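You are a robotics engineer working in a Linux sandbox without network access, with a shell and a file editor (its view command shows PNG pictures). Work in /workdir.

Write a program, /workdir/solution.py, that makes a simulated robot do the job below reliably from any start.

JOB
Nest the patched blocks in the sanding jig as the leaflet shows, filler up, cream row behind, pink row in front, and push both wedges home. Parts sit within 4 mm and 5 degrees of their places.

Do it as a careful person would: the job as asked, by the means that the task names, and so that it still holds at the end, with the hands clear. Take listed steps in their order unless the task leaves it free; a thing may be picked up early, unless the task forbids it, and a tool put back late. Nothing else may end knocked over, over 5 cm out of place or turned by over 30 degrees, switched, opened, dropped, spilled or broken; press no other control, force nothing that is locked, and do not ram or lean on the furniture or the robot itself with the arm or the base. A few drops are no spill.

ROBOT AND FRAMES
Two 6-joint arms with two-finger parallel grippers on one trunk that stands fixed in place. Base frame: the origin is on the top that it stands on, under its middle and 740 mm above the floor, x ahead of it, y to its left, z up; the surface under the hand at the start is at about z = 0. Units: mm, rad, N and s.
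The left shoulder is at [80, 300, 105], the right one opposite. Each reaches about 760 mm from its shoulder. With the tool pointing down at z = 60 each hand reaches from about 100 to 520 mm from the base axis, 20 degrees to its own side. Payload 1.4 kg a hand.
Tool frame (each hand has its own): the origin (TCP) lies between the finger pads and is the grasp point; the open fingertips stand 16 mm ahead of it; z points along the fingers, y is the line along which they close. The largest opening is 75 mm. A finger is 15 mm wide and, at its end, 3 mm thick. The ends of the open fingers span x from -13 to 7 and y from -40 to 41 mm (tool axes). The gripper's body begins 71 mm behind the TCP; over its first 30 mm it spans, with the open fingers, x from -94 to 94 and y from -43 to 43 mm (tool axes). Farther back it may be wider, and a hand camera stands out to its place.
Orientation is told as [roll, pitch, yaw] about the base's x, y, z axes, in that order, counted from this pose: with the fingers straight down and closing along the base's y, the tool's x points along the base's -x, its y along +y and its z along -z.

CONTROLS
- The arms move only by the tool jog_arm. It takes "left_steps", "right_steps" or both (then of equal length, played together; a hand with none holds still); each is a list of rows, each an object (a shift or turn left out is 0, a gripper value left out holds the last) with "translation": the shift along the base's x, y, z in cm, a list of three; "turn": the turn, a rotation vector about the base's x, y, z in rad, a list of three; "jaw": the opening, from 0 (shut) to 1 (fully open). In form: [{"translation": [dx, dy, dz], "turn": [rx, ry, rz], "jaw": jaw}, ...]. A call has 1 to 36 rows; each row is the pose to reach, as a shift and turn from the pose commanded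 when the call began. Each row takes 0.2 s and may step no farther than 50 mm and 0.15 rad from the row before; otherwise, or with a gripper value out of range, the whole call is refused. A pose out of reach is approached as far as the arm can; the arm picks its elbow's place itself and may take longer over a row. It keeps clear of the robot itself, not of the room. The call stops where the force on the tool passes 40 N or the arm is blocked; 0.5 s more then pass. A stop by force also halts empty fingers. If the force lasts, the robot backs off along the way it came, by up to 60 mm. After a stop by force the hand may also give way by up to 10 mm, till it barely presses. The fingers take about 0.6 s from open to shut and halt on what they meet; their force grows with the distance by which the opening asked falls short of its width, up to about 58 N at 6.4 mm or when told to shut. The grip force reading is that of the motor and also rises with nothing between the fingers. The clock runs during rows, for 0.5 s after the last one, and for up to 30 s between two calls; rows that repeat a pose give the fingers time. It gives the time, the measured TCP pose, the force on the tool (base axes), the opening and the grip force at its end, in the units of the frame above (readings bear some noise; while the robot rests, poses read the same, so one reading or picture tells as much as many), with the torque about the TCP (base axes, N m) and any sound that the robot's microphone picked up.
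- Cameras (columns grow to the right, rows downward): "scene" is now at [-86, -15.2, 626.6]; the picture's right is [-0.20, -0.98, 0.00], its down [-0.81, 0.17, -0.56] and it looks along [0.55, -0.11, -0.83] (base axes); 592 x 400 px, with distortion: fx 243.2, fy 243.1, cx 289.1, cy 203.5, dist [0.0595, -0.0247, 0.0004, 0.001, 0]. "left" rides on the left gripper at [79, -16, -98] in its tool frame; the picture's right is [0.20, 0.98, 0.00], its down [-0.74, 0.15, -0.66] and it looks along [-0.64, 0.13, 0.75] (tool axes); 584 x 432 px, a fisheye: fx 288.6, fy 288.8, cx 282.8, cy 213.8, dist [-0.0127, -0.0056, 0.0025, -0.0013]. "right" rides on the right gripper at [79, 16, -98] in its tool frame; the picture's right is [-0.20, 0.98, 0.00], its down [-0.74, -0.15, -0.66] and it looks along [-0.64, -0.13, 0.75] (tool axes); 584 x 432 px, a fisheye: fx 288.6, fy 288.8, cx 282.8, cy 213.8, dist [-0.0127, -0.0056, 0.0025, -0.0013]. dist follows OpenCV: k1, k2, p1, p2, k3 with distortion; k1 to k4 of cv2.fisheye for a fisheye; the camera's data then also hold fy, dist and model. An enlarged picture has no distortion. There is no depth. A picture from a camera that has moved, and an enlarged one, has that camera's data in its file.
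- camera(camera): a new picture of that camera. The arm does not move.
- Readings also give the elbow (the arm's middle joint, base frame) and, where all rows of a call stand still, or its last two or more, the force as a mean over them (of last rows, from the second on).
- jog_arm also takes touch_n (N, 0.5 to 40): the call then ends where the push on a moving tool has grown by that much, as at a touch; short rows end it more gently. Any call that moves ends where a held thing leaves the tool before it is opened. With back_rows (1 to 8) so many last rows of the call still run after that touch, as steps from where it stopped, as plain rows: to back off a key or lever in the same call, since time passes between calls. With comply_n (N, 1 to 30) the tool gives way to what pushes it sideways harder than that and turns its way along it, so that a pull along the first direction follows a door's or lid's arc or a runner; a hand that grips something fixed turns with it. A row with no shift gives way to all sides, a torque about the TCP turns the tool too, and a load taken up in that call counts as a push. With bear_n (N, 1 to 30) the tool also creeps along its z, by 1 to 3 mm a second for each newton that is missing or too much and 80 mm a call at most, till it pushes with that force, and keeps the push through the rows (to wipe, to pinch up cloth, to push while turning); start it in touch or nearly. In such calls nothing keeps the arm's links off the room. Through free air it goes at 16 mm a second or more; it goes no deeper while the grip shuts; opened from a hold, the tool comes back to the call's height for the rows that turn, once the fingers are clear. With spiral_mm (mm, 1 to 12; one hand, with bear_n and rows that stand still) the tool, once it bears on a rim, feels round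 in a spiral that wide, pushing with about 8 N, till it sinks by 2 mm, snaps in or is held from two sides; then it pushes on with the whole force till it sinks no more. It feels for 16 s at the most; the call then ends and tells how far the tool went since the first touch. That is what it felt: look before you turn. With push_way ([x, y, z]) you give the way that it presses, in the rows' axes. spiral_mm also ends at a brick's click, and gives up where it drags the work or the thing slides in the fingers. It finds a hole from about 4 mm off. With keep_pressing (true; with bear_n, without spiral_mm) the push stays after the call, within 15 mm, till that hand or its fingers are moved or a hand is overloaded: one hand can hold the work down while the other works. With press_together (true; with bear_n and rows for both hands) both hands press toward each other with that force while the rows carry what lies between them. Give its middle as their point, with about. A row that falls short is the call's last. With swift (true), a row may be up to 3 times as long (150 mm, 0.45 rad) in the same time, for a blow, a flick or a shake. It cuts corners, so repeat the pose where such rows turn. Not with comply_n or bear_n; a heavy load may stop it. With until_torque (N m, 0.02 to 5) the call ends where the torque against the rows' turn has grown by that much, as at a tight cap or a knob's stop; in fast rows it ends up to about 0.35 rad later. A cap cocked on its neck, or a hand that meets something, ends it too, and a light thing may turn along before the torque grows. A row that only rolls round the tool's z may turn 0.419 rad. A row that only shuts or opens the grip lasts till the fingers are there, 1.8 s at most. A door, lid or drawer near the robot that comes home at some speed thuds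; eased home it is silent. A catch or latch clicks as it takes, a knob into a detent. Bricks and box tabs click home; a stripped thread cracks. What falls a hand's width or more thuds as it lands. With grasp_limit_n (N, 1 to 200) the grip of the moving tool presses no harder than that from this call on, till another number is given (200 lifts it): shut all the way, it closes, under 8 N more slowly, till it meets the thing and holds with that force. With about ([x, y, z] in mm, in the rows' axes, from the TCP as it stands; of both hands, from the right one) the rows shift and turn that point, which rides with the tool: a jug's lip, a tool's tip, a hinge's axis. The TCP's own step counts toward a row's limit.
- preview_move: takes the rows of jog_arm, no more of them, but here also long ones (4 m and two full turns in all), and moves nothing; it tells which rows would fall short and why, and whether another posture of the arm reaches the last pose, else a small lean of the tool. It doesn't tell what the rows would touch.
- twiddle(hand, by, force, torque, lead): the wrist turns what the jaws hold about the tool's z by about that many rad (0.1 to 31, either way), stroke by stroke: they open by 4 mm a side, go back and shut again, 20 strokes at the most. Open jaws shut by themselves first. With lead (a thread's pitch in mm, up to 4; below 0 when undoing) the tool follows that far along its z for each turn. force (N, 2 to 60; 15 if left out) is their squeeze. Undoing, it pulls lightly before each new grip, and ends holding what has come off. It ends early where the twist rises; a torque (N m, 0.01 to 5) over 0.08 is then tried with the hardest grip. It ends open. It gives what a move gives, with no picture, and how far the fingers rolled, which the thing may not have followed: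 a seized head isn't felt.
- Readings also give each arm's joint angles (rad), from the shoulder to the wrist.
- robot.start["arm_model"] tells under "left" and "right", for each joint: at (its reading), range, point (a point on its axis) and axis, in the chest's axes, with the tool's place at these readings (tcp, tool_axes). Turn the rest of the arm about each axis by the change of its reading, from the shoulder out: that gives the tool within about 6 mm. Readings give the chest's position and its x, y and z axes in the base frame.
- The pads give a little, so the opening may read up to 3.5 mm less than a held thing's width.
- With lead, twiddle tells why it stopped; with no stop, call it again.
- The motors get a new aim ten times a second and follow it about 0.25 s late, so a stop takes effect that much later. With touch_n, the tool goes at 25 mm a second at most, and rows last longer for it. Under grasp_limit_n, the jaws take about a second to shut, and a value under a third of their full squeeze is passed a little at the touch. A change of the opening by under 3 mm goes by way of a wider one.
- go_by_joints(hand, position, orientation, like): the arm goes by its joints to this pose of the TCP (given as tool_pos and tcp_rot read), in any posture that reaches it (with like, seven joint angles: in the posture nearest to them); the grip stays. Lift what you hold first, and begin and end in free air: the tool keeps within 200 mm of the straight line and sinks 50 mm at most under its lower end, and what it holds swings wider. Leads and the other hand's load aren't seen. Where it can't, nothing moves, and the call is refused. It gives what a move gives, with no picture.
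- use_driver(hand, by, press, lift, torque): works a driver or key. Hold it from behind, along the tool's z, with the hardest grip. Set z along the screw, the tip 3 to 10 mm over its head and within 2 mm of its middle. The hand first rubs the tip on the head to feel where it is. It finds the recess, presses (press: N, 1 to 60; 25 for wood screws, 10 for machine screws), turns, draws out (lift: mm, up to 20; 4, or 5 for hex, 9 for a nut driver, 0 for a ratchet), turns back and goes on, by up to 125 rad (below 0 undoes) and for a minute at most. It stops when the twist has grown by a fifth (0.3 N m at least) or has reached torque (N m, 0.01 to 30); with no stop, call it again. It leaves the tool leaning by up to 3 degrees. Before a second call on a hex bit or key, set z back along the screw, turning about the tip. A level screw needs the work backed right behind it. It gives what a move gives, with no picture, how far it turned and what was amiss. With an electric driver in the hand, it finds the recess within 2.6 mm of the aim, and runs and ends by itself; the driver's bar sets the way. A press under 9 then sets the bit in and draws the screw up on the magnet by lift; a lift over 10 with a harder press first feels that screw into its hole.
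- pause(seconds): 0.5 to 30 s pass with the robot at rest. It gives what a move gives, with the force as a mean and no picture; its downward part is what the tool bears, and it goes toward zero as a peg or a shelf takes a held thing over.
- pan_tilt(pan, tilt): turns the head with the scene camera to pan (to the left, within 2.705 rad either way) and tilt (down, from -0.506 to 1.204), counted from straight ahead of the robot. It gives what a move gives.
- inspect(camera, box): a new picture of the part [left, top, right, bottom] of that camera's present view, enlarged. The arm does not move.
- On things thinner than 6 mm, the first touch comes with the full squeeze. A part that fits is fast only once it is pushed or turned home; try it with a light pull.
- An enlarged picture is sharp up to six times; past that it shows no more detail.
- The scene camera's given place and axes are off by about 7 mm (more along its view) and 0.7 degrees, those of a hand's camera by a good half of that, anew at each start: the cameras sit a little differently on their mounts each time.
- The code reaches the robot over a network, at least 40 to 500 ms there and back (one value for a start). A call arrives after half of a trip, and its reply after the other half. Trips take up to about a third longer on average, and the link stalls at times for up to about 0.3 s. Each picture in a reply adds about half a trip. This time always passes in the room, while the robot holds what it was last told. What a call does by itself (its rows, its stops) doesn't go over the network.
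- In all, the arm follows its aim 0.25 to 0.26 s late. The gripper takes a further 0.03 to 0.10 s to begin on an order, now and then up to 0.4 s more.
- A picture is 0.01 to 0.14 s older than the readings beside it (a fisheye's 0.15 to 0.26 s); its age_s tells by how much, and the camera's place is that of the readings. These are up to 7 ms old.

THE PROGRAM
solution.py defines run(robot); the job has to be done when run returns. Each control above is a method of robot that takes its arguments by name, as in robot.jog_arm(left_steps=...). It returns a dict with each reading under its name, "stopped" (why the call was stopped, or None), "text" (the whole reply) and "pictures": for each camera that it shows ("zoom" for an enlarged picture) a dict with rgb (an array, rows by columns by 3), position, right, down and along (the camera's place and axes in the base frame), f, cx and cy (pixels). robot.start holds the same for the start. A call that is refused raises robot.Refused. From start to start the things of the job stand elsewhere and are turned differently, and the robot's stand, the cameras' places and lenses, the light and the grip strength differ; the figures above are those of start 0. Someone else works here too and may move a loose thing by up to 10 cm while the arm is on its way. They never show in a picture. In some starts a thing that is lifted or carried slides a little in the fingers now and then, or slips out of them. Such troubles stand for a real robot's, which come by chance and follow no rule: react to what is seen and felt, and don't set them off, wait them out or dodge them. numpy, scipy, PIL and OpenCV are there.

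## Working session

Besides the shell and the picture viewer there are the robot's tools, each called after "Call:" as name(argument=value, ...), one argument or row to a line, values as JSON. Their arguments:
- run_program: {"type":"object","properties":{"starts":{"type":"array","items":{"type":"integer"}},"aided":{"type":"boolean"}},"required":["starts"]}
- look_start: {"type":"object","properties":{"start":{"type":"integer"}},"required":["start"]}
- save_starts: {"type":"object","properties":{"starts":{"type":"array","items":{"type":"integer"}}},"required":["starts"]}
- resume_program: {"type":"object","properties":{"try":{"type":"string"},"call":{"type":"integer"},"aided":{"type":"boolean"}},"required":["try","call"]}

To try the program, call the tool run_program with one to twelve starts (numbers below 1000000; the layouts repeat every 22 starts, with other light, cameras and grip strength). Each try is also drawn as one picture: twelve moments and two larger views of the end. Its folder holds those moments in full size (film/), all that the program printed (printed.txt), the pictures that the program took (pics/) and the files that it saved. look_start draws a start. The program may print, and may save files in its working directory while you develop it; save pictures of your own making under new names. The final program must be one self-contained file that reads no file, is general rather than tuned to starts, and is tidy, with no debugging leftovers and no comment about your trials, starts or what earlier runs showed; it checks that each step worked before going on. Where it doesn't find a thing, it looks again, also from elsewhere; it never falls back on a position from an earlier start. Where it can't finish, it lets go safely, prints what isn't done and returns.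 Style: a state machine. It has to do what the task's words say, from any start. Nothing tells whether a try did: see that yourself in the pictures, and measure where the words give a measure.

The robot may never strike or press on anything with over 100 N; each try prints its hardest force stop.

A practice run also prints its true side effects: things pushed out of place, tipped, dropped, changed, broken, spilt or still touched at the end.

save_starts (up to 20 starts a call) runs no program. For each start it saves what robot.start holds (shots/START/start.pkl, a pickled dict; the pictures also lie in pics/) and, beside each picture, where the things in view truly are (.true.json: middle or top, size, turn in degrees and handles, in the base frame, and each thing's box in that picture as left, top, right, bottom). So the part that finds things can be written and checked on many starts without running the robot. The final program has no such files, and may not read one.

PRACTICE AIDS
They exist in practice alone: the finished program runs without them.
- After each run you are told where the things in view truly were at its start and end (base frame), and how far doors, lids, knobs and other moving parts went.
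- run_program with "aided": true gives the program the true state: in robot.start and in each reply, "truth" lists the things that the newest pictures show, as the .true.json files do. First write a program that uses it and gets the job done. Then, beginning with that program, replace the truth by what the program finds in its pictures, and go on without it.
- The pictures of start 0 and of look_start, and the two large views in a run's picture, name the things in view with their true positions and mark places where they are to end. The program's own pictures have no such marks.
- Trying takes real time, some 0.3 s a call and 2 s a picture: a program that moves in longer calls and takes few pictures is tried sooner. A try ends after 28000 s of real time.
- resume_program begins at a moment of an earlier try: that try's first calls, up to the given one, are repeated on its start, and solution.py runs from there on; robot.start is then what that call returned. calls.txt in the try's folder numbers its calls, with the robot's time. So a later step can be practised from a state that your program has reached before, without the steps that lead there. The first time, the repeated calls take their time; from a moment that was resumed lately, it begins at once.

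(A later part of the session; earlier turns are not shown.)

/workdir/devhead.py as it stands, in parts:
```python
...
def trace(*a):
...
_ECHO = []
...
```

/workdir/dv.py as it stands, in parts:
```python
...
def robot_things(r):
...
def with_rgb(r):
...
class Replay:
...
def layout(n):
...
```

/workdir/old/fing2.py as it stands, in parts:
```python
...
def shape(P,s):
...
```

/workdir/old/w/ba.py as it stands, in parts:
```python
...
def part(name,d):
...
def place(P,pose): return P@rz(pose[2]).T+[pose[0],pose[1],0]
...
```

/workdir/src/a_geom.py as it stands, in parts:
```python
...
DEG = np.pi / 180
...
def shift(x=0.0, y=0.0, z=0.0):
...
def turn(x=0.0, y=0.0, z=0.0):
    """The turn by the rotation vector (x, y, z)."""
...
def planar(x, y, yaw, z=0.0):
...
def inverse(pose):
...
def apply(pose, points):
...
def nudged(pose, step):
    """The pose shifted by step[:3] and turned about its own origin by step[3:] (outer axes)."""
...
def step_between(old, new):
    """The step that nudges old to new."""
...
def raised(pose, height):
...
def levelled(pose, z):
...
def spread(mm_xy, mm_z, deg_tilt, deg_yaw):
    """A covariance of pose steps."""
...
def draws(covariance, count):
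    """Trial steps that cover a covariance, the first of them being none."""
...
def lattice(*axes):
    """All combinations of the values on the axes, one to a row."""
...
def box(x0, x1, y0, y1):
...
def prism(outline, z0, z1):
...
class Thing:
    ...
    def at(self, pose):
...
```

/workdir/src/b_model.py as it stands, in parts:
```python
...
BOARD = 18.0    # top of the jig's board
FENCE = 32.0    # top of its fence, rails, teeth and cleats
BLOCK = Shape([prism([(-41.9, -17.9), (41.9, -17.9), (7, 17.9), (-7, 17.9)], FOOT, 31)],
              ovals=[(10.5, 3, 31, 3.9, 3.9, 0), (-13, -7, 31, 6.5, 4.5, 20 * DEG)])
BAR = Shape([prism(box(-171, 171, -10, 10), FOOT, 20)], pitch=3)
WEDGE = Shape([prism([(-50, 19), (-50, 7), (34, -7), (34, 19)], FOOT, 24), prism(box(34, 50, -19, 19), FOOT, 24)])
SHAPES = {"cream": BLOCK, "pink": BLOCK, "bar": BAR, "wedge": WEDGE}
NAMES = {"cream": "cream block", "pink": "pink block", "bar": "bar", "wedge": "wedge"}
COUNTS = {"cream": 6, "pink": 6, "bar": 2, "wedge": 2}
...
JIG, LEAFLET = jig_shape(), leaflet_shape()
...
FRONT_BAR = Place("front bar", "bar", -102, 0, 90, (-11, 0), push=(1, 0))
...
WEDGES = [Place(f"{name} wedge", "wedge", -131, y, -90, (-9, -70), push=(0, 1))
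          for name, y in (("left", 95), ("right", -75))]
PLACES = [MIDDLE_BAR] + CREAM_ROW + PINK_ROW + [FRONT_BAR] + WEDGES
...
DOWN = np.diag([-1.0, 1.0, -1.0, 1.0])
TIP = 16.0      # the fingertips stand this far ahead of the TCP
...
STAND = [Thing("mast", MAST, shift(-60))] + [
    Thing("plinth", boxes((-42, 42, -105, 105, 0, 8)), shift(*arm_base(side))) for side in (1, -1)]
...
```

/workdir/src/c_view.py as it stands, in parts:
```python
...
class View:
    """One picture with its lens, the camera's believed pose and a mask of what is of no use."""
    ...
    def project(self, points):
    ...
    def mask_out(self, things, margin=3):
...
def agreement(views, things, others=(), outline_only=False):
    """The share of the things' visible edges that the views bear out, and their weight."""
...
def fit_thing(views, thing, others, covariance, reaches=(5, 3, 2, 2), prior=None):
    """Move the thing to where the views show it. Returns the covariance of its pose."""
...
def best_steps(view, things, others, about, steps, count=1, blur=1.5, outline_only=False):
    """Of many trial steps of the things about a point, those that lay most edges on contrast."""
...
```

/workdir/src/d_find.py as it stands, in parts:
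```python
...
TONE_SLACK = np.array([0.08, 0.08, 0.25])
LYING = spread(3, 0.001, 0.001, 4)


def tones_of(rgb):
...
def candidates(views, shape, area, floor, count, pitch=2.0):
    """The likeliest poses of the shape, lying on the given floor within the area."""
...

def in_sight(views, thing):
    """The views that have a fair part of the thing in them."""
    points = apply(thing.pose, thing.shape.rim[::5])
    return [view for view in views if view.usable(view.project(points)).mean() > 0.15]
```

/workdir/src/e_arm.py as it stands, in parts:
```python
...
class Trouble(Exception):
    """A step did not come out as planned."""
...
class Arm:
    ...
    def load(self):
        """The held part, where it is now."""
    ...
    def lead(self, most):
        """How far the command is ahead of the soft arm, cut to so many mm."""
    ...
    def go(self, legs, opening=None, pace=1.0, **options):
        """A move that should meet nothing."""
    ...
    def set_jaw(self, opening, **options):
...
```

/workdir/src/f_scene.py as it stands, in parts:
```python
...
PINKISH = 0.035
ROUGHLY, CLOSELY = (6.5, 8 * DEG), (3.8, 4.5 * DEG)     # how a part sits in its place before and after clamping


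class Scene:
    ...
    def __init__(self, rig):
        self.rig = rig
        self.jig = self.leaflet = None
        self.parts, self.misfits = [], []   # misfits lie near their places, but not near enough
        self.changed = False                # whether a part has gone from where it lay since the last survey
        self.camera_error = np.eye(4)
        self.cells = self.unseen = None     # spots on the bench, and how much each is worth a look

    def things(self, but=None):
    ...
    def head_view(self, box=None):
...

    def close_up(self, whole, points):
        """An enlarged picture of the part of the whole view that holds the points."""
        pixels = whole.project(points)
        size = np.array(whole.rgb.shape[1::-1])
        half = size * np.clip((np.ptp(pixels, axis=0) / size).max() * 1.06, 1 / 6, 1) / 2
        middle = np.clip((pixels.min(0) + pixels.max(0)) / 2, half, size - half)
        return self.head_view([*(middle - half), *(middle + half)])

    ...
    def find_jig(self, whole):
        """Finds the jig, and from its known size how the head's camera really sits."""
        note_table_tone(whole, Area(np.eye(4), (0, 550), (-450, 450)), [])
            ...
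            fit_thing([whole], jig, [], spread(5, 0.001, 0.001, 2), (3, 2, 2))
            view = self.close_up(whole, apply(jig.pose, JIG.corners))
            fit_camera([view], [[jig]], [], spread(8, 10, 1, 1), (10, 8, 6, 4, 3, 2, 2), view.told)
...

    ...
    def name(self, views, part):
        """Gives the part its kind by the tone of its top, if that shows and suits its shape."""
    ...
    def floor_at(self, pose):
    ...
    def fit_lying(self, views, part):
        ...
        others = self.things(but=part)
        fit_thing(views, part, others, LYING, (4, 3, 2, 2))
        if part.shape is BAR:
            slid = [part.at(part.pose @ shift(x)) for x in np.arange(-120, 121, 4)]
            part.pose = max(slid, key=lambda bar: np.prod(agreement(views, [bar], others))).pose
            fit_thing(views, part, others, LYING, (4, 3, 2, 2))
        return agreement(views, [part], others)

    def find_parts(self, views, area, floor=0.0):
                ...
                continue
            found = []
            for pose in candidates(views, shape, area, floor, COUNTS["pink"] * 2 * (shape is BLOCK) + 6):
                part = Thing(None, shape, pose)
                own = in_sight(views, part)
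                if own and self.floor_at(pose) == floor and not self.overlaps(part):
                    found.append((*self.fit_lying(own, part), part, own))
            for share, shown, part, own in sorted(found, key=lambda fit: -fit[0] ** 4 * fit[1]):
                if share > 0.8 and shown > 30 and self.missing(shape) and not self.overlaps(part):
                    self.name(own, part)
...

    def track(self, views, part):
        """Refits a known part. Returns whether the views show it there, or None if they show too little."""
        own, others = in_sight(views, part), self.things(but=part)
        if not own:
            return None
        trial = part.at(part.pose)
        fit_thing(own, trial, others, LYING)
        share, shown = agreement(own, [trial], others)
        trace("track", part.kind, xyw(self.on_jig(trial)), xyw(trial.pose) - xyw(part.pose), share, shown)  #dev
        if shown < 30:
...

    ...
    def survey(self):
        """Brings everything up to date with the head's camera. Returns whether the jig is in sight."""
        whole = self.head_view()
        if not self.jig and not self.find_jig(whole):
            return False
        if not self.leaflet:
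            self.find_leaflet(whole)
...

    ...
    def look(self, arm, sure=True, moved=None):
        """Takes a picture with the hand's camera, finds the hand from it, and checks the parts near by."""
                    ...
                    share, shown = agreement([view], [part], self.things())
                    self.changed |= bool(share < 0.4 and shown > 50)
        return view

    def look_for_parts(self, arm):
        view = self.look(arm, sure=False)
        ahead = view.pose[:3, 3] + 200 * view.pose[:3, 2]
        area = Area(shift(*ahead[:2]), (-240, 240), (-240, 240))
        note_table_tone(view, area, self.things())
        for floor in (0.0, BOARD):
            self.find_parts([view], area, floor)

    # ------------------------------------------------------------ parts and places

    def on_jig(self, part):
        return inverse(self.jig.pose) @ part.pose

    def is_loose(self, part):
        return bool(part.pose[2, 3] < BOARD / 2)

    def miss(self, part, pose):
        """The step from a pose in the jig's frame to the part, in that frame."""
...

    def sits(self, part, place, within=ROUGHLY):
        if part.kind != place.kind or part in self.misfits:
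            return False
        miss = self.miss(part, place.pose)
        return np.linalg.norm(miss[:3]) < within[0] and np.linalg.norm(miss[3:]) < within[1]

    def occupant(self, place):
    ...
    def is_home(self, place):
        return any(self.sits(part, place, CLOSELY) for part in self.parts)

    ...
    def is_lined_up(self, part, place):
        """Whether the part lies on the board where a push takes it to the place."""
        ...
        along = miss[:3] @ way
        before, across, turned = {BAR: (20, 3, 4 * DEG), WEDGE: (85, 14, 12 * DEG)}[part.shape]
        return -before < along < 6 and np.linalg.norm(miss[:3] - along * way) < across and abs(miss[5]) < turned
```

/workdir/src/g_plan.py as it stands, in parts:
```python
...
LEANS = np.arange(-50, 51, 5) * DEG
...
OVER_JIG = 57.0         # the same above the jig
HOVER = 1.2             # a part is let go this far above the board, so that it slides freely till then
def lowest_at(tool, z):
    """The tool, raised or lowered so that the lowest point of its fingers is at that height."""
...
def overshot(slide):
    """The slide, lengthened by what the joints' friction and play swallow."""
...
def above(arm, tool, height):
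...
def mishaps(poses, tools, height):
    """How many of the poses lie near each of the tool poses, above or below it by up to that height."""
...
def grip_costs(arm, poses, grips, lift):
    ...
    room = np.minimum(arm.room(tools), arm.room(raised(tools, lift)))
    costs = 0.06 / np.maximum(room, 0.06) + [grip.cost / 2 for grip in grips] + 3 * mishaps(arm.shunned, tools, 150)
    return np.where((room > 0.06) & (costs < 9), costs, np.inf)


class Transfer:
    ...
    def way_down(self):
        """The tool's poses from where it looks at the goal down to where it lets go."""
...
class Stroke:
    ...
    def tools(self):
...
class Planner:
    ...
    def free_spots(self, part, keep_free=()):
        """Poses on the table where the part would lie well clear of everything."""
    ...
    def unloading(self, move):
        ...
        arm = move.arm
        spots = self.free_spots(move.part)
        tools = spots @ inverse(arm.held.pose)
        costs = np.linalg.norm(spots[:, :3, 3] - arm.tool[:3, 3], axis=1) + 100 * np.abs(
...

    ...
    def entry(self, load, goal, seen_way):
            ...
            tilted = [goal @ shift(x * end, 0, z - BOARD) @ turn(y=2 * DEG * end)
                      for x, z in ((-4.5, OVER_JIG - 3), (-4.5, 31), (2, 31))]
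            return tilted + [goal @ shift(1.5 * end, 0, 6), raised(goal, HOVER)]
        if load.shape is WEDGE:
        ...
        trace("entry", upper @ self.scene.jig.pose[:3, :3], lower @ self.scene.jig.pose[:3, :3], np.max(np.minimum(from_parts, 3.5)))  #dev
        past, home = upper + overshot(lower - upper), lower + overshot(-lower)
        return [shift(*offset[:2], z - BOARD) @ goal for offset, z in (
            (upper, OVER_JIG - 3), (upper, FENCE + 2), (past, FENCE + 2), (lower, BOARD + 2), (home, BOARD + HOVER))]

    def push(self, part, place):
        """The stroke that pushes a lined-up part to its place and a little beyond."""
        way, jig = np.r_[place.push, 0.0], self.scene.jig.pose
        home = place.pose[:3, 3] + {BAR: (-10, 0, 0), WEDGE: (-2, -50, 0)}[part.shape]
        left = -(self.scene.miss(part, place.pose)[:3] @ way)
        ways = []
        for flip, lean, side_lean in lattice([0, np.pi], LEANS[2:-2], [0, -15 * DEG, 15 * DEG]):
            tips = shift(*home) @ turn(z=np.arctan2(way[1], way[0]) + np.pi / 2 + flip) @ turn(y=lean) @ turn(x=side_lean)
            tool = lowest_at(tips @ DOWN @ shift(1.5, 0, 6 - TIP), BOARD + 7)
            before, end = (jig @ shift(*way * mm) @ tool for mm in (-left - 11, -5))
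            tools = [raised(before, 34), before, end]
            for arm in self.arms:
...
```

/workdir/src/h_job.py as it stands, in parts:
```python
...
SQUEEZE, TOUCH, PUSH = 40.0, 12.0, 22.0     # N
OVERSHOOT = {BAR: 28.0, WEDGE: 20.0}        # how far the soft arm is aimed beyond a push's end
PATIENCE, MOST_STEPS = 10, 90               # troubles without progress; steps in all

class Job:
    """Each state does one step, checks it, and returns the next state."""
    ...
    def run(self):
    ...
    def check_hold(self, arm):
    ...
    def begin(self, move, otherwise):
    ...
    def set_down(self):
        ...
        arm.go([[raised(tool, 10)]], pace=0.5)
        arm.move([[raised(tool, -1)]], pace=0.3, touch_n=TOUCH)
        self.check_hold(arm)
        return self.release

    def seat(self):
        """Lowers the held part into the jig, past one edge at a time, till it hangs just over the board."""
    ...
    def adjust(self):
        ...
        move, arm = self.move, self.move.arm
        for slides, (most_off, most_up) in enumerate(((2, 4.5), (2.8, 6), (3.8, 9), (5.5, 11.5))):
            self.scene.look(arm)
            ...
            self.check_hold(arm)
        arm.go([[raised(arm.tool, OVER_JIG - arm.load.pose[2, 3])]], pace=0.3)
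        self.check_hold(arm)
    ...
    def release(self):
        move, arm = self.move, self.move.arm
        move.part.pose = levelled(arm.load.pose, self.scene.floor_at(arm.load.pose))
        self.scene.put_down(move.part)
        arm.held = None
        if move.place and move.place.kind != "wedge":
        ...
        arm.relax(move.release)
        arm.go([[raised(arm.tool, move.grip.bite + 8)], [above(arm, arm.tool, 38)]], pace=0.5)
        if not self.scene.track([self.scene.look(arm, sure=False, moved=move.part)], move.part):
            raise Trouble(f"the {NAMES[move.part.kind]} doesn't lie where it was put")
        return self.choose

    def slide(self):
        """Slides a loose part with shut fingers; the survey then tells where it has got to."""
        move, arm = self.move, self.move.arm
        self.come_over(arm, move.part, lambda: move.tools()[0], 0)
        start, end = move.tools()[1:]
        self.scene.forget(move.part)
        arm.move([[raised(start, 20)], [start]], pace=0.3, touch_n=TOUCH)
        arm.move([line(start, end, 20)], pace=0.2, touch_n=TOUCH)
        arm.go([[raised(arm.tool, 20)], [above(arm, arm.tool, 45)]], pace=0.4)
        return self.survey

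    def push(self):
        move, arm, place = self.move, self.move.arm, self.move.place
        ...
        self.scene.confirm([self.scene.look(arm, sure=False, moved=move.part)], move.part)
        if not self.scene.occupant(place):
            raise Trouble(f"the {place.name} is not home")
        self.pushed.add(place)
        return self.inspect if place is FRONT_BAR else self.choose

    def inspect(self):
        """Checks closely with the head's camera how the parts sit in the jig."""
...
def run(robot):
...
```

View /workdir/v/a.png

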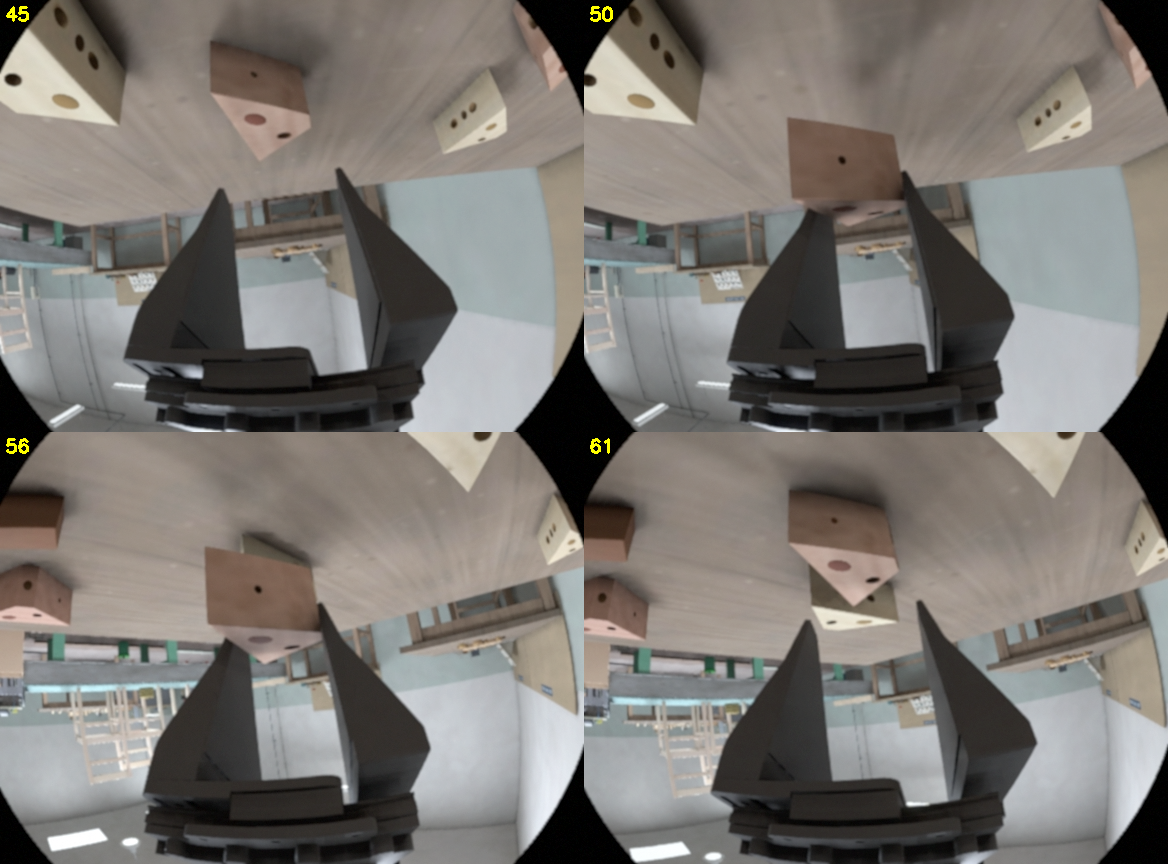

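```bash
cd /workdir && cat > /tmp/e.py <<'EOF'
def sub(f,a,b):
    t=open('src/'+f).read();assert t.count(a)==1,(f,a,t.count(a));open('src/'+f,'w').write(t.replace(a,b))
# ---- finding
sub('d_find.py','''LYING = spread(3, 0.001, 0.001, 4)
''','''LYING = spread(3, 0.001, 0.001, 4)
NEAR_BY = draws(spread(4, 0.001, 0.001, 3), 3000)
''')
sub('d_find.py','''def in_sight(views, thing):''','''def refit(views, thing, others, covariance=LYING, trials=NEAR_BY):
    """The thing as the views show it near its pose, the share of its edges borne out and the weight of all."""
    def starts():
        yield thing.pose
        for view in views:
            for step in best_steps(view, [thing], others, thing.pose[:3, 3], trials, 2, blur=1):
                yield nudged(thing.pose, step)

    fits = []
    for pose in starts():
        trial = thing.at(pose)
        fit_thing(views, trial, others, covariance)
        fits.append((trial, *agreement(views, [trial], others)))
        if fits[-1][1] > 0.9:
            break
    return max(fits, key=lambda fit: fit[1])


def in_sight(views, thing):''')
sub('f_scene.py','''        fit_thing(views, part, others, LYING, (4, 3, 2, 2))
        if part.shape is BAR:
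            slid = [part.at(part.pose @ shift(x)) for x in np.arange(-120, 121, 4)]
            part.pose = max(slid, key=lambda bar: np.prod(agreement(views, [bar], others))).pose
            fit_thing(views, part, others, LYING, (4, 3, 2, 2))
        return agreement(views, [part], others)
''','''        part.pose = refit(views, part, others)[0].pose
        if part.shape is BAR:
            slid = [part.at(part.pose @ shift(x)) for x in np.arange(-120, 121, 4)]
            part.pose = max(slid, key=lambda bar: np.prod(agreement(views, [bar], others))).pose
            fit_thing(views, part, others, LYING)
        return agreement(views, [part], others)
''')
sub('f_scene.py','''            found = []
            for pose in candidates(views, shape, area, floor, COUNTS["pink"] * 2 * (shape is BLOCK) + 6):
''','''            found, poses = [], candidates(views, shape, area, floor, 18 if shape is BLOCK else 6)
            for pose in poses + [self.jig.pose @ place.pose for place in PLACES if SHAPES[place.kind] is shape]:
''')
sub('f_scene.py','''        own, others = in_sight(views, part), self.things(but=part)
        if not own:
            return None
        trial = part.at(part.pose)
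        fit_thing(own, trial, others, LYING)
        share, shown = agreement(own, [trial], others)
''','''        own = in_sight(views, part)
        if not own:
            return None
        trial, share, shown = refit(own, part, self.things(but=part))
''')
sub('f_scene.py','''        self.camera_error = np.eye(4)
''','''        self.camera_error, self.whole = np.eye(4), None     # how the head's camera really sits; its last full view
''')
sub('f_scene.py','''    def close_up(self, whole, points):
        """An enlarged picture of the part of the whole view that holds the points."""
        pixels = whole.project(points)
        size = np.array(whole.rgb.shape[1::-1])
''','''    def close_up(self, pose, solid):
        """An enlarged picture that holds the solid at that pose."""
        pixels = self.whole.project(apply(pose, solid.reshape(-1, 3)))
        size = np.array(self.whole.rgb.shape[1::-1])
''')
sub('f_scene.py','self.close_up(whole, apply(jig.pose, JIG.corners))','self.close_up(jig.pose, JIG.corners)')
sub('f_scene.py','''        whole = self.head_view()
        if not self.jig and''','''        whole = self.whole = self.head_view()
        if not self.jig and''')
sub('f_scene.py','''        whole = self.head_view()
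        views = [self.close_up(whole, apply(self.jig.pose, prism(box(-165, 25, y - 105, y + 105), 0, FENCE)).reshape(-1, 3))
                 for y in (-95, 95)]
''','''        views = [self.close_up(self.jig.pose, prism(box(-165, 25, y - 105, y + 105), 0, FENCE)) for y in (-95, 95)]
''')
sub('f_scene.py','''                    self.changed |= bool(share < 0.4 and shown > 50)
        return view
''','''                    self.changed |= bool(share < 0.4 and shown > 50)
        if sure and arm.held and arm.held.shape is BAR:
            self.look_at_ends(arm)
        return view

    def look_at_ends(self, arm):
        """Refits a held bar with the head's camera, which tells far better how it lies lengthwise."""
        bar = arm.load
        views = [self.close_up(bar.pose, prism(box(x - 50, x + 50, -30, 30), 0, 20)) for x in (-140, 140)]
        along = np.r_[bar.pose[:3, 0], 0, 0, 0]
        covariance = spread(0.6, 0.6, 0.25, 0.25) + 16 * np.outer(along, along)
        slid = [bar.at(bar.pose @ shift(x)) for x in sorted(np.arange(-12, 12.1, 1.5), key=abs)]
        fitted = max(slid, key=lambda trial: agreement(views, [trial], self.things())[0])
        fit_thing(views, fitted, self.things(), covariance, prior=bar.pose)
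        share, shown = agreement(views, [fitted], self.things())
        trace("ends", share, shown, step_between(self.on_jig(bar), self.on_jig(fitted)) * U)  #dev
        if share > 0.75 and shown > 20:
            arm.held.pose = inverse(arm.tool) @ fitted.pose
''')
sub('f_scene.py','''        miss = self.miss(part, place.pose)
        return np.linalg.norm(miss[:3]) < within[0] and np.linalg.norm(miss[3:]) < within[1]
''','''        off, turned = np.linalg.norm(self.miss(part, place.pose).reshape(2, 3), axis=1)
        return off < within[0] and turned < within[1] and off + turned * part.shape.radius < 10
''')
sub('f_scene.py','{BAR: (20, 3, 4 * DEG), WEDGE','{BAR: (20, 5, 5 * DEG), WEDGE')
# ---- planning
sub('g_plan.py','''    costs = 0.06 / np.maximum(room, 0.06) + [grip.cost / 2 for grip in grips] + 3 * mishaps(arm.shunned, tools, 150)
''','''    from_mast = np.linalg.norm((tools @ [-30, 0, -100, 1])[..., :2] - STAND[0].pose[:2, 3], axis=-1)
    costs = 0.06 / np.maximum(room, 0.06) + [grip.cost / 2 for grip in grips] + np.clip((170 - from_mast) / 15, 0, 3)
    costs += 3 * mishaps(arm.shunned, tools, 150)
''')
sub('g_plan.py','''        spots = self.free_spots(move.part)
''','''        spots = self.free_spots(move.part, keep_free=[move.part.at(move.goal)])
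''')
sub('g_plan.py','''                      for x, z in ((-4.5, OVER_JIG - 3), (-4.5, 31), (2, 31))]
            return tilted + [goal @ shift(1.5 * end, 0, 6), raised(goal, HOVER)]''','''                      for x, z in ((-4.5, OVER_JIG - 3), (-4.5, 30), (4, 30))]
            return tilted + [goal @ shift(3 * end, 0, 6), raised(goal, HOVER)]''')
sub('g_plan.py','''        past, home = upper + overshot(lower - upper), lower + overshot(-lower)
        return [shift(*offset[:2], z - BOARD) @ goal for offset, z in (
            (upper, OVER_JIG - 3), (upper, FENCE + 2), (past, FENCE + 2), (lower, BOARD + 2), (home, BOARD + HOVER))]
''','''        past, home = upper + overshot(lower - upper), lower + overshot(-lower) + self.scene.jig.pose[:3, 0]
        marks = ((upper, OVER_JIG - 3), (upper, FENCE + 2), (past, FENCE + 2),
                 (lower, BOARD + 10), (home, BOARD + 10), (home, BOARD + HOVER))
        return [shift(*offset[:2], z - BOARD) @ goal for offset, z in marks]
''')
sub('g_plan.py','''        """The stroke that pushes a lined-up part to its place and a little beyond."""
        way, jig = np.r_[place.push, 0.0], self.scene.jig.pose
        home = place.pose[:3, 3] + {BAR: (-10, 0, 0), WEDGE: (-2, -50, 0)}[part.shape]
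        left = -(self.scene.miss(part, place.pose)[:3] @ way)
        ways = []
        for flip, lean, side_lean in lattice([0, np.pi], LEANS[2:-2], [0, -15 * DEG, 15 * DEG]):
            tips = shift(*home) @ turn(z=np.arctan2(way[1], way[0]) + np.pi / 2 + flip) @ turn(y=lean) @ turn(x=side_lean)
            tool = lowest_at(tips @ DOWN @ shift(1.5, 0, 6 - TIP), BOARD + 7)
            before, end = (jig @ shift(*way * mm) @ tool for mm in (-left - 11, -5))
''','''        """The stroke that pushes a lined-up part to its place."""
        way = np.r_[place.push, 0.0]
        home = place.pose[:3, 3] + {BAR: (-10, 0, 0), WEDGE: (-2, -50, 0)}[part.shape]
        return self.shove(part, home, way, -(self.scene.miss(part, place.pose)[:3] @ way), place)

    def unjamming(self, bar):
        """The stroke that pushes a bar's end off the rail before which it is caught, if it is."""
        out, other = sorted(apply(self.scene.on_jig(bar), [(-171, 0, 0), (171, 0, 0)]), key=lambda end: end[0])
        way = np.array([0, np.sign(other[1]), 0])
        return other[0] - out[0] > 8 and self.shove(bar, out + 12 * way - [2, 0, 0], way, 14)

    def shove(self, part, home, way, length, place=None):
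        """The stroke that takes a point on the part's side that far along a way to its home (jig's frame)."""
        ways, across = [], turn(z=np.arctan2(way[1], way[0]) + np.pi / 2)
        for flip, lean, side_lean in lattice([0, np.pi], LEANS[2:-2], [0, -15 * DEG, 15 * DEG]):
            tips = shift(*home) @ across @ turn(z=flip) @ turn(y=lean) @ turn(x=side_lean)
            tool = lowest_at(tips @ DOWN @ shift(1.5, 0, 6 - TIP), BOARD + 7)
            before, end = (self.scene.jig.pose @ shift(*way * mm) @ tool for mm in (-length - 11, -5))
''')
# ---- job
sub('h_job.py','''OVERSHOOT = {BAR: 28.0, WEDGE: 20.0}        # how far the soft arm is aimed beyond a push's end
''','''OVERSHOOT = {BAR: 28.0, WEDGE: 17.0}        # how far the soft arm is aimed beyond a push's end
HIGHEST = {BLOCK: 11, BAR: 7, WEDGE: 9}     # how far above the board a part may at most be let go
''')
sub('h_job.py','''        arm.move([[raised(tool, -1)]], pace=0.3, touch_n=TOUCH)
        self.check_hold(arm)
''','''        arm.move([[raised(tool, -1)]], pace=0.3, touch_n=TOUCH)
        self.check_hold(arm)
        if arm.load.pose[2, 3] > 6:
            raise Trouble(f"something lies under the {NAMES[move.part.kind]}")
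''')
t=open('src/h_job.py').read();a=t.index('        for slides, (most_off');b=t.index('        arm.go([[raised(arm.tool, OVER_JIG - arm.load')
t=t[:a]+'''        foot, highest = move.part.shape.foot, HIGHEST[move.part.shape]
        for slides in range(4):
            self.scene.look(arm)
            misses = apply(arm.load.pose, foot) - apply(move.goal, foot)
            off, up = np.linalg.norm(misses[:, :2], axis=1).max(), misses[:, 2].max()
            trace("SEAT", self.tries, slides, step_between(inverse(self.scene.jig.pose) @ move.goal, self.scene.on_jig(arm.load)) * U)  #dev
            if off < 2.3 + slides and up < (highest if slides else 4.5):
                return self.release
            if off > 12 or up > 1.5 * highest or slides == 3:
                break
            tool = shift(*arm.lead(2)[:2]) @ move.way_down()[1]
            arm.move([[raised(arm.tool, 3)], [raised(tool, max(up, HOVER) + 3)]], pace=0.3, touch_n=TOUCH)
            arm.move([[raised(tool, HOVER)]], pace=0.3, touch_n=TOUCH)
            self.check_hold(arm)
'''+t[b:];open('src/h_job.py','w').write(t)
sub('h_job.py','''        move.part.pose = levelled(arm.load.pose, self.scene.floor_at(arm.load.pose))
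''','''        move.part.pose = levelled(arm.load.pose, self.scene.floor_at(arm.load.pose))
        high = arm.load.pose[2, 3] > BOARD + 4
''')
sub('h_job.py','''[above(arm, arm.tool, 38)]], pace=0.5)
        if not self.scene.track(''','''[above(arm, arm.tool, 38)]], pace=0.5)
        return self.press if high and move.part.shape is BLOCK else self.verify

    def press(self):
        """Presses down a block that was let go high, in case it hangs between its neighbours."""
        move, arm = self.move, self.move.arm
        tool = raised(move.part.pose @ move.grip.pose, move.grip.bite)
        arm.set_jaw(0)
        arm.move([[raised(tool, 14)], [raised(tool, -5)]], pace=0.3, touch_n=TOUCH)
        trace("PRESSED", step_between(tool, arm.tool) * U)  #dev
        arm.go([[raised(tool, 12)], [above(arm, tool, 30)]], pace=0.4)
        arm.set_jaw(move.release)
        return self.verify

    def verify(self):
        move, arm = self.move, self.move.arm
        if not self.scene.track(''')
sub('h_job.py','''        """Slides a loose part with shut fingers; the survey''','''        """Slides a part with shut fingers; the survey''')
sub('h_job.py','''        if not self.scene.occupant(place):
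            raise Trouble(f"the {place.name} is not home")
        self.pushed.add(place)
        return self.inspect if place is FRONT_BAR else self.choose
''','''        if self.scene.occupant(place):
            self.pushed.add(place)
            return self.inspect if place is FRONT_BAR else self.choose
        if place is FRONT_BAR:
            return self.unjam
        raise Trouble(f"the {place.name} is not home")

    def unjam(self):
        bar = self.move.part
        self.troubles += 1
        self.inspect()
        return self.begin(bar in self.scene.parts and self.planner.unjamming(bar), "the front bar is not home")
''')
EOF
python3 /tmp/e.py && grep -n "whole" src/f_scene.py | cut -c1-140; cat devhead.py | head -50; cat t_plan.py
```

```text
18:        self.camera_error, self.whole = np.eye(4), None     # how the head's camera really sits; its last full view
48:        pixels = self.whole.project(apply(pose, solid.reshape(-1, 3)))
49:        size = np.array(self.whole.rgb.shape[1::-1])
54:    def tiles(self, whole):
56:        pixels = whole.project(self.bench().grid(20, 20)).reshape(-1, 2)
57:        pixels = pixels[whole.usable(pixels)]
58:        size = np.array(whole.rgb.shape[1::-1]) / 2.8
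66:                views.append(self.head_view([*corner, *np.minimum(corner + size, whole.rgb.shape[1::-1])]))
70:    def find_jig(self, whole):
72:        note_table_tone(whole, Area(np.eye(4), (0, 550), (-450, 450)), [])
73:        for pose in candidates([whole], JIG, Area(np.eye(4), (50, 800), (-650, 650)), 0, 3, pitch=4.0):
75:            fit_thing([whole], jig, [], spread(5, 0.001, 0.001, 2), (3, 2, 2))
82:                whole.pose = whole.told @ self.camera_error
86:    def find_leaflet(self, whole):
92:            leaflet.pose = nudged(leaflet.pose, best_steps(whole, [leaflet], [], leaflet.pose[:3, 3], trials, blur=1)[0])
93:            fit_thing([whole], leaflet, [], spread(10, 0.001, 0.001, 3), (5, 4, 3, 2, 2))
94:            fits.append((agreement([whole], [leaflet])[0], leaflet))
190:        whole = self.whole = self.head_view()
191:        if not self.jig and not self.find_jig(whole):
194:            self.find_leaflet(whole)
195:        views = self.tiles(whole)
import pickle as _pickle, time as _time, traceback as _tb
import numpy as np
U = np.array([1, 1, 1, 57.3, 57.3, 57.3])
np.set_printoptions(precision=2, suppress=True, linewidth=220)
_TRACE, _LOG = [], []
def xyw(p): return np.array([p[0, 3], p[1, 3], np.degrees(np.arctan2(p[1, 0], p[0, 0]))])
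def trace(*a):
    _TRACE.append(f"[{len(_LOG) - 1}] " + " ".join(f"{x:.2f}" if isinstance(x, float) else str(x) for x in a))
    if _ECHO: _ECHO[0](_TRACE[-1])
_ECHO = []
def _strip(r):
    d = {k: v for k, v in r.items() if k != "pictures"}
    d["pictures"] = {c: {k: v for k, v in p.items() if k != "rgb"} for c, p in r.get("pictures", {}).items()}
    return d
class _Logged:
    def __init__(s, robot):
        s._r, s.start, s.Refused = robot, robot.start, robot.Refused
        _LOG.append(("start", {}, _strip(robot.start), _time.time(), _time.process_time()))
    def __getattr__(s, name):
        def call(**k):
            try: r = getattr(s._r, name)(**k)
            except s.Refused as e:
                _LOG.append((name, k, {"refused": str(e), "pictures": {}}, _time.time(), _time.process_time())); raise
            _LOG.append((name, k, _strip(r), _time.time(), _time.process_time()))
            return r
        return call
def _dev_run(robot, main):
    try: main(_Logged(robot))
    except Exception: trace(_tb.format_exc()); print(_tb.format_exc()[-600:])
    finally:
        _pickle.dump(_LOG, open("log.pkl", "wb")); open("trace.txt", "w").write("\n".join(_TRACE) + "\n")
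        print("calls", len(_LOG), "real", round(_time.time() - _LOG[0][3]), "cpu", round(_time.process_time() - _LOG[0][4]))
"""dry planning on stored layouts"""
from dv import *
for n in sys.argv[1:]:
    job=layout(n);sc=job.scene;devhead._ECHO.clear()
    out=[];t0=time.time();cur={a:parked_tool(a.side) for a in job.rig.arms};worst=0
    for it in range(60):
        t1=time.time();job.place=(job.places_left()+[None])[0]
        try: s=job.choose()
        except Trouble as e:
            p=[p for p in sc.spare() if p.kind==job.place.kind];out.append('!!%s%s'%(job.place.kind,[xyw(sc.on_jig(q)).round().tolist() for q in p]))
            if not p: break
            p[0].pose=sc.jig.pose@job.place.pose;continue
        worst=max(worst,time.time()-t1)
        if s==job.review:break
        m=job.move;a=m.arm
        if s==job.push:
            out.append('push'+a.name[0]);m.part.pose=sc.jig.pose@job.place.pose;job.pushed.add(job.place);continue
        if s==job.slide:
            T=m.tools();d=T[2][:3,3]-T[1][:3,3];R=lambda p:np.linalg.norm(p[:3,3]-arm_base(a.side))
            out.append('SLIDE%s(%d>%d,turn%d,len%d,lean%d,z%d)'%(m.part.kind[0],R(m.part.pose),R(m.expected),step_between(m.part.pose,m.expected)[5]/DEG,np.linalg.norm(d),np.degrees(np.arccos(-T[1][2,2])),apply(T[1],FINGERS[1].corners)[:,2].min()));m.part.pose=m.expected;continue
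        ok=route(a,cur[a],m.way_in()[0],max(50,m.opening),job.planner.obstacles(a))
        cur={b:parked_tool(b.side) for b in job.rig.arms};cur[a]=above(a,m.goal@m.grip.pose,38)
        out.append(('' if m.place else 'S')+m.part.kind[0]+a.name[0].upper()+str(int(round(np.degrees(polar(a.side,m.goal@m.grip.pose)[5]))))+('' if ok else '!!route')+('' if m.opening>m.grip.width+12 else '~%d'%(m.opening-m.grip.width)))
        m.part.pose=m.goal if not m.place or m.place.push else sc.jig.pose@m.place.pose
    print(n,round(time.time()-t0),round(worst),' '.join(out),flush=True)
```

```bash
cd /workdir && cat > /tmp/q.py <<'EOF'
import sys;sys.path.insert(0,'/workdir')
from dv import *
devhead._ECHO.clear()
for n in (0,2,3,4,5,7,8,9,10,11,15,16,19):
    job=layout(n);sc=job.scene;out=[]
    left=list(sc.parts)
    for pl in PLACES[:14]:
        p=next(q for q in left if q.kind==pl.kind);left.remove(p);p.pose=sc.jig.pose@pl.pose
    for s in (1,-1):
        p.pose=sc.jig.pose@planar(-108.7,-1.6*s,(90-2.9*s)*DEG,BOARD)
        m=job.planner.unjamming(p)
        out.append((m.arm.name,[(inverse(sc.jig.pose)@t)[:3,3].round().tolist() for t in m.tools()[1:]]) if m else m)
        out.append((sc.sits(p,FRONT_BAR),bool(sc.is_lined_up(p,FRONT_BAR)),bool(job.planner.push(p,FRONT_BAR))))
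    print(n,*out)
EOF
python3 /tmp/q.py & python3 t_plan.py 10 16 15 0 2>&1 | cut -c1-420; wait
```

```text
0 ('right', [[-121.0, -185.0, 41.0], [-121.0, -165.0, 41.0]]) (np.False_, True, True) ('left', [[-121.0, 185.0, 41.0], [-121.0, 165.0, 41.0]]) (np.False_, True, True)
2 ('right', [[-122.0, -185.0, 41.0], [-122.0, -165.0, 41.0]]) (np.False_, True, True) ('left', [[-121.0, 185.0, 41.0], [-121.0, 165.0, 41.0]]) (np.False_, True, True)
3 ('right', [[-121.0, -185.0, 41.0], [-121.0, -165.0, 41.0]]) (np.False_, True, True) ('left', [[-121.0, 185.0, 41.0], [-121.0, 165.0, 41.0]]) (np.False_, True, True)
4 ('right', [[-121.0, -185.0, 41.0], [-121.0, -165.0, 41.0]]) (np.False_, True, True) ('right', [[-122.0, 185.0, 41.0], [-122.0, 165.0, 41.0]]) (np.False_, True, True)
5 ('right', [[-121.0, -185.0, 41.0], [-121.0, -165.0, 41.0]]) (np.False_, True, True) ('left', [[-122.0, 185.0, 41.0], [-122.0, 165.0, 41.0]]) (np.False_, True, True)
7 ('right', [[-121.0, -185.0, 41.0], [-121.0, -165.0, 41.0]]) (np.False_, True, True) ('right', [[-121.0, 185.0, 41.0], [-121.0, 165.0, 41.0]]) (np.False_, True, True)
8 ('right', [[-122.0, -185.0, 41.0], [-122.0, -165.0, 41.0]]) (np.False_, True, True) ('left', [[-121.0, 185.0, 41.0], [-121.0, 165.0, 41.0]]) (np.False_, True, True)
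9 ('right', [[-122.0, -185.0, 41.0], [-122.0, -165.0, 41.0]]) (np.False_, True, True) ('left', [[-121.0, 185.0, 41.0], [-121.0, 165.0, 41.0]]) (np.False_, True, True)
10 ('right', [[-121.0, -185.0, 41.0], [-121.0, -165.0, 41.0]]) (np.False_, True, True) ('left', [[-122.0, 185.0, 41.0], [-122.0, 165.0, 41.0]]) (np.False_, True, True)
11 ('left', [[-122.0, -185.0, 41.0], [-122.0, -165.0, 41.0]]) (np.False_, True, True) ('left', [[-121.0, 185.0, 41.0], [-121.0, 165.0, 41.0]]) (np.False_, True, True)
15 ('left', [[-122.0, -185.0, 41.0], [-122.0, -165.0, 41.0]]) (np.False_, True, True) ('left', [[-124.0, 185.0, 42.0], [-124.0, 165.0, 42.0]]) (np.False_, True, True)
16 ('right', [[-121.0, -185.0, 41.0], [-121.0, -165.0, 41.0]]) (np.False_, True, True) ('left', [[-125.0, 185.0, 42.0], [-125.0, 165.0, 42.0]]) (np.False_, True, True)
19 ('right', [[-124.0, -185.0, 42.0], [-124.0, -165.0, 42.0]]) (np.False_, True, True) ('left', [[-121.0, 185.0, 41.0], [-121.0, 165.0, 41.0]]) (np.False_, True, True)
10 29 16 bR-5 cL-15 cR-20 cR0 cR5 cR-10 cL-30 pR0 pR15~5 pL-10 pL-10 pR-5 SLIDEp(136>210,turn-9,len105,lean0,z15) SpL0 pR-5 bR0 pushr wL-15 pushr wR-10 pushr
16 106 18 ScL-15 SLIDEp(618>527,turn64,len105,lean40,z15) SpL-30 SLIDEc(629>579,turn-32,len65,lean40,z15) ScL-35 SLIDEw(680>652,turn30,len104,lean40,z18) SLIDEw(652>617,turn35,len104,lean40,z19) SLIDEw(617>612,turn42,len90,lean29,z15) SpL-10 SpL15 SLIDEc(705>632,turn-34,len85,lean60,z25) SLIDEc(632>580,turn-20,len69,lean40,z14) SLIDEc(580>496,turn-40,len94,lean30,z14) ScL10 SLIDEp(775>774,turn11,len14,lean70,z25) SLI
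15 66 7 SpL-45 SLIDEp(583>493,turn64,len104,lean29,z15) SLIDEc(595>554,turn-24,len55,lean30,z14) SpL10 SLIDEc(673>587,turn22,len95,lean50,z26) ScL-40 ScL-30 SLIDEw(703>717,turn-36,len55,lean45,z18) SLIDEw(717>622,turn5,len100,lean45,z18) SLIDEw(622>557,turn10,len105,lean30,z18) SwL-25 SLIDEp(724>668,turn-23,len65,lean70,z26) SLIDEp(668>587,turn-44,len94,lean50,z22) ScL-10 SpL-35 bL5 cL25 cL-40 cR-10 cR-20 cL-35 cL-35
0 14 2 bR-10 cL5 cL-20 cR5 cR5 cR15 cL-25 pR5 pR-5 pL-5 pL-10 pL-15 pR-5 bR-5 pushr wR0 pushr SLIDEw(544>519,turn36,len45,lean19,z8) SwL-30 wR0 pushr
```

```bash
cd /workdir && grep -E "TROUB|INSPECT" runs/015_start5/trace.txt | head -4 | cut -c1-100; grep -E "track pink \[ *-7[0-9.]+ +-(1|2)[0-9]\." runs/015_start5/trace.txt | cut -c1-100 | head -14
```

```text
[273] TROUBLE the pink block doesn't lie where it was put
[313] INSPECT [(-0.2, 1.1, -0.0), (0.2, 0.6, -0.0), (0.0, 1.5, -0.3), (-0.2, -0.9, -0.1), (0.2, 0.3,
[346] TROUBLE no part in sight can be brought to be the pink block 4 from the left
[380] TROUBLE no part in sight can be brought to be the pink block 4 from the left
[273] track pink [-74.59 -22.19 -90.25] [ 0.42 -0.54 -0.33] 0.35 93.50
[284] track pink [-72.3  -23.52 -89.49] [ 2.71 -1.88  0.43] 0.59 215.12
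[284] track pink [-72.26 -23.83 -89.88] [1.74 1.02 0.12] 0.62 215.13
[294] track pink [-72.26 -24.16 -90.41] [-0.   -0.32 -0.53] 0.57 97.84
[297] track pink [-72.2  -24.1  -90.32] [ 0.06 -0.27 -0.44] 0.37 103.60
[299] track pink [-72.2  -24.06 -90.32] [ 0.06 -0.23 -0.44] 0.38 103.60
[302] track pink [-71.6  -23.42 -90.26] [ 0.66  0.41 -0.37] 0.37 107.92
[304] track pink [-72.44 -22.63 -88.15] [-0.19  1.2   1.73] 0.39 116.50
[308] track pink [-71.53 -24.17 -89.75] [ 0.73 -0.34  0.13] 0.41 108.92
[313] track pink [-71.33 -24.23 -89.83] [ 0.92 -0.4   0.05] 0.43 213.20
[313] track pink [-74.34 -27.17 -89.95] [-0.34 -2.32  0.05] 0.58 210.40
```

```bash
cd /workdir && cat > /tmp/q.py <<'EOF'
import sys,importlib.util;sys.path.insert(0,'/workdir')
from dv import *
devhead._ECHO.clear()
R=Replay('/workdir/runs/015_start5',stop=30);job=Job(R)
try: job.run()
except End: pass
sc=job.scene;L=R.L
left=list(sc.parts)
for pl in PLACES[:14]:
    p=next(q for q in left if q.kind==pl.kind);left.remove(p);p.pose=sc.jig.pose@pl.pose
for ks in ((312,313),(276,277,278,279,280,281,282,283,284)):
    views=[]
    for k in ks:
        if L[k][0]!='inspect': continue
        v=View(with_rgb(L[k][2])['pictures']['zoom']);v.pose=v.told@sc.camera_error;v.mask_out(robot_things(L[k-8 if False else max(j for j in range(k) if 'left_tool_pos' in L[j][2])][2]),1);views.append(v)
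    for pl in PLACES[:14 if ks[0]>300 else 13]:
        p=sc.occupant(pl);t0=time.time()
        own=in_sight(views,p);tr,share,shown=refit(own,p,sc.things(but=p))
        print(pl.name[:13],(sc.miss(tr,pl.pose)*U)[[0,1,5]],round(share,2),round(shown),round(time.time()-t0,2))
    if ks[0]>300:
        p=sc.occupant(FRONT_BAR);sc.parts.remove(p)
EOF
python3 /tmp/q.py 2>&1 | grep -v "^cream\|^middle"
```

```text
pink block 6  [-0.35 -0.81 -0.04] 0.98 104 0.03
pink block 5  [-0.04 -1.25  0.01] 0.99 159 0.06
pink block 1  [ 0.16  0.99 -0.04] 0.98 111 0.04
pink block 2  [-0.54  2.58 -0.25] 0.97 137 0.12
pink block 3  [-0.04  2.44 -0.06] 0.91 205 0.07
pink block 4  [-0.4   3.63  0.  ] 0.99 208 0.14
front bar [-0.42 -0.36  0.11] 1.0 391 0.09
pink block 6  [-2.8  -0.58 -0.42] 0.96 308 0.12
pink block 5  [-1.34 -1.15  0.08] 0.95 248 0.12
pink block 1  [ 0.25  0.98 -0.06] 0.99 458 0.14
pink block 2  [-2.61  1.79  0.32] 0.97 296 0.11
pink block 3  [-1.12  2.83 -0.36] 0.93 217 0.07
pink block 4  [-7.16  4.62  2.6 ] 0.98 234 0.16
```

```bash
cd /workdir && cat > /tmp/sub.py <<'EOF'
def sub(f,a,b):
    t=open('/workdir/src/'+f).read();assert t.count(a)==1,(f,a,t.count(a));open('/workdir/src/'+f,'w').write(t.replace(a,b))
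EOF
cp /tmp/sub.py sub.py; cat > /tmp/e.py <<'EOF'
from sub import sub
sub('f_scene.py','''ROUGHLY, CLOSELY = (6.5, 8 * DEG), (3.8, 4.5 * DEG)     # how a part sits in its place before and after clamping
''','''
# How near its place a part has to be (mm, rad): as it is laid in, once the rows are pushed together, and in the end.
LAID, READY, HOME = (6.5, 8 * DEG), (3.3, 4 * DEG), (3.9, 4.8 * DEG)
''')
sub('f_scene.py','''        self.misfits = []
        self.misfits = [part for place in PLACES
                        if not place.push and (part := self.occupant(place)) and not self.is_home(place)]
''','''        self.misfits, within = [], HOME if any(map(self.occupant, WEDGES)) else READY
        self.misfits = [part for place in PLACES
                        if not place.push and (part := self.occupant(place)) and not self.sits(part, place, within)]
''')
sub('f_scene.py','within=ROUGHLY','within=LAID')
sub('f_scene.py','self.sits(part, place, CLOSELY)','self.sits(part, place, HOME)')
EOF
python3 /tmp/e.py && python3 build.py dev && cp -r src old/src_016
```

```text
2237 lines
```

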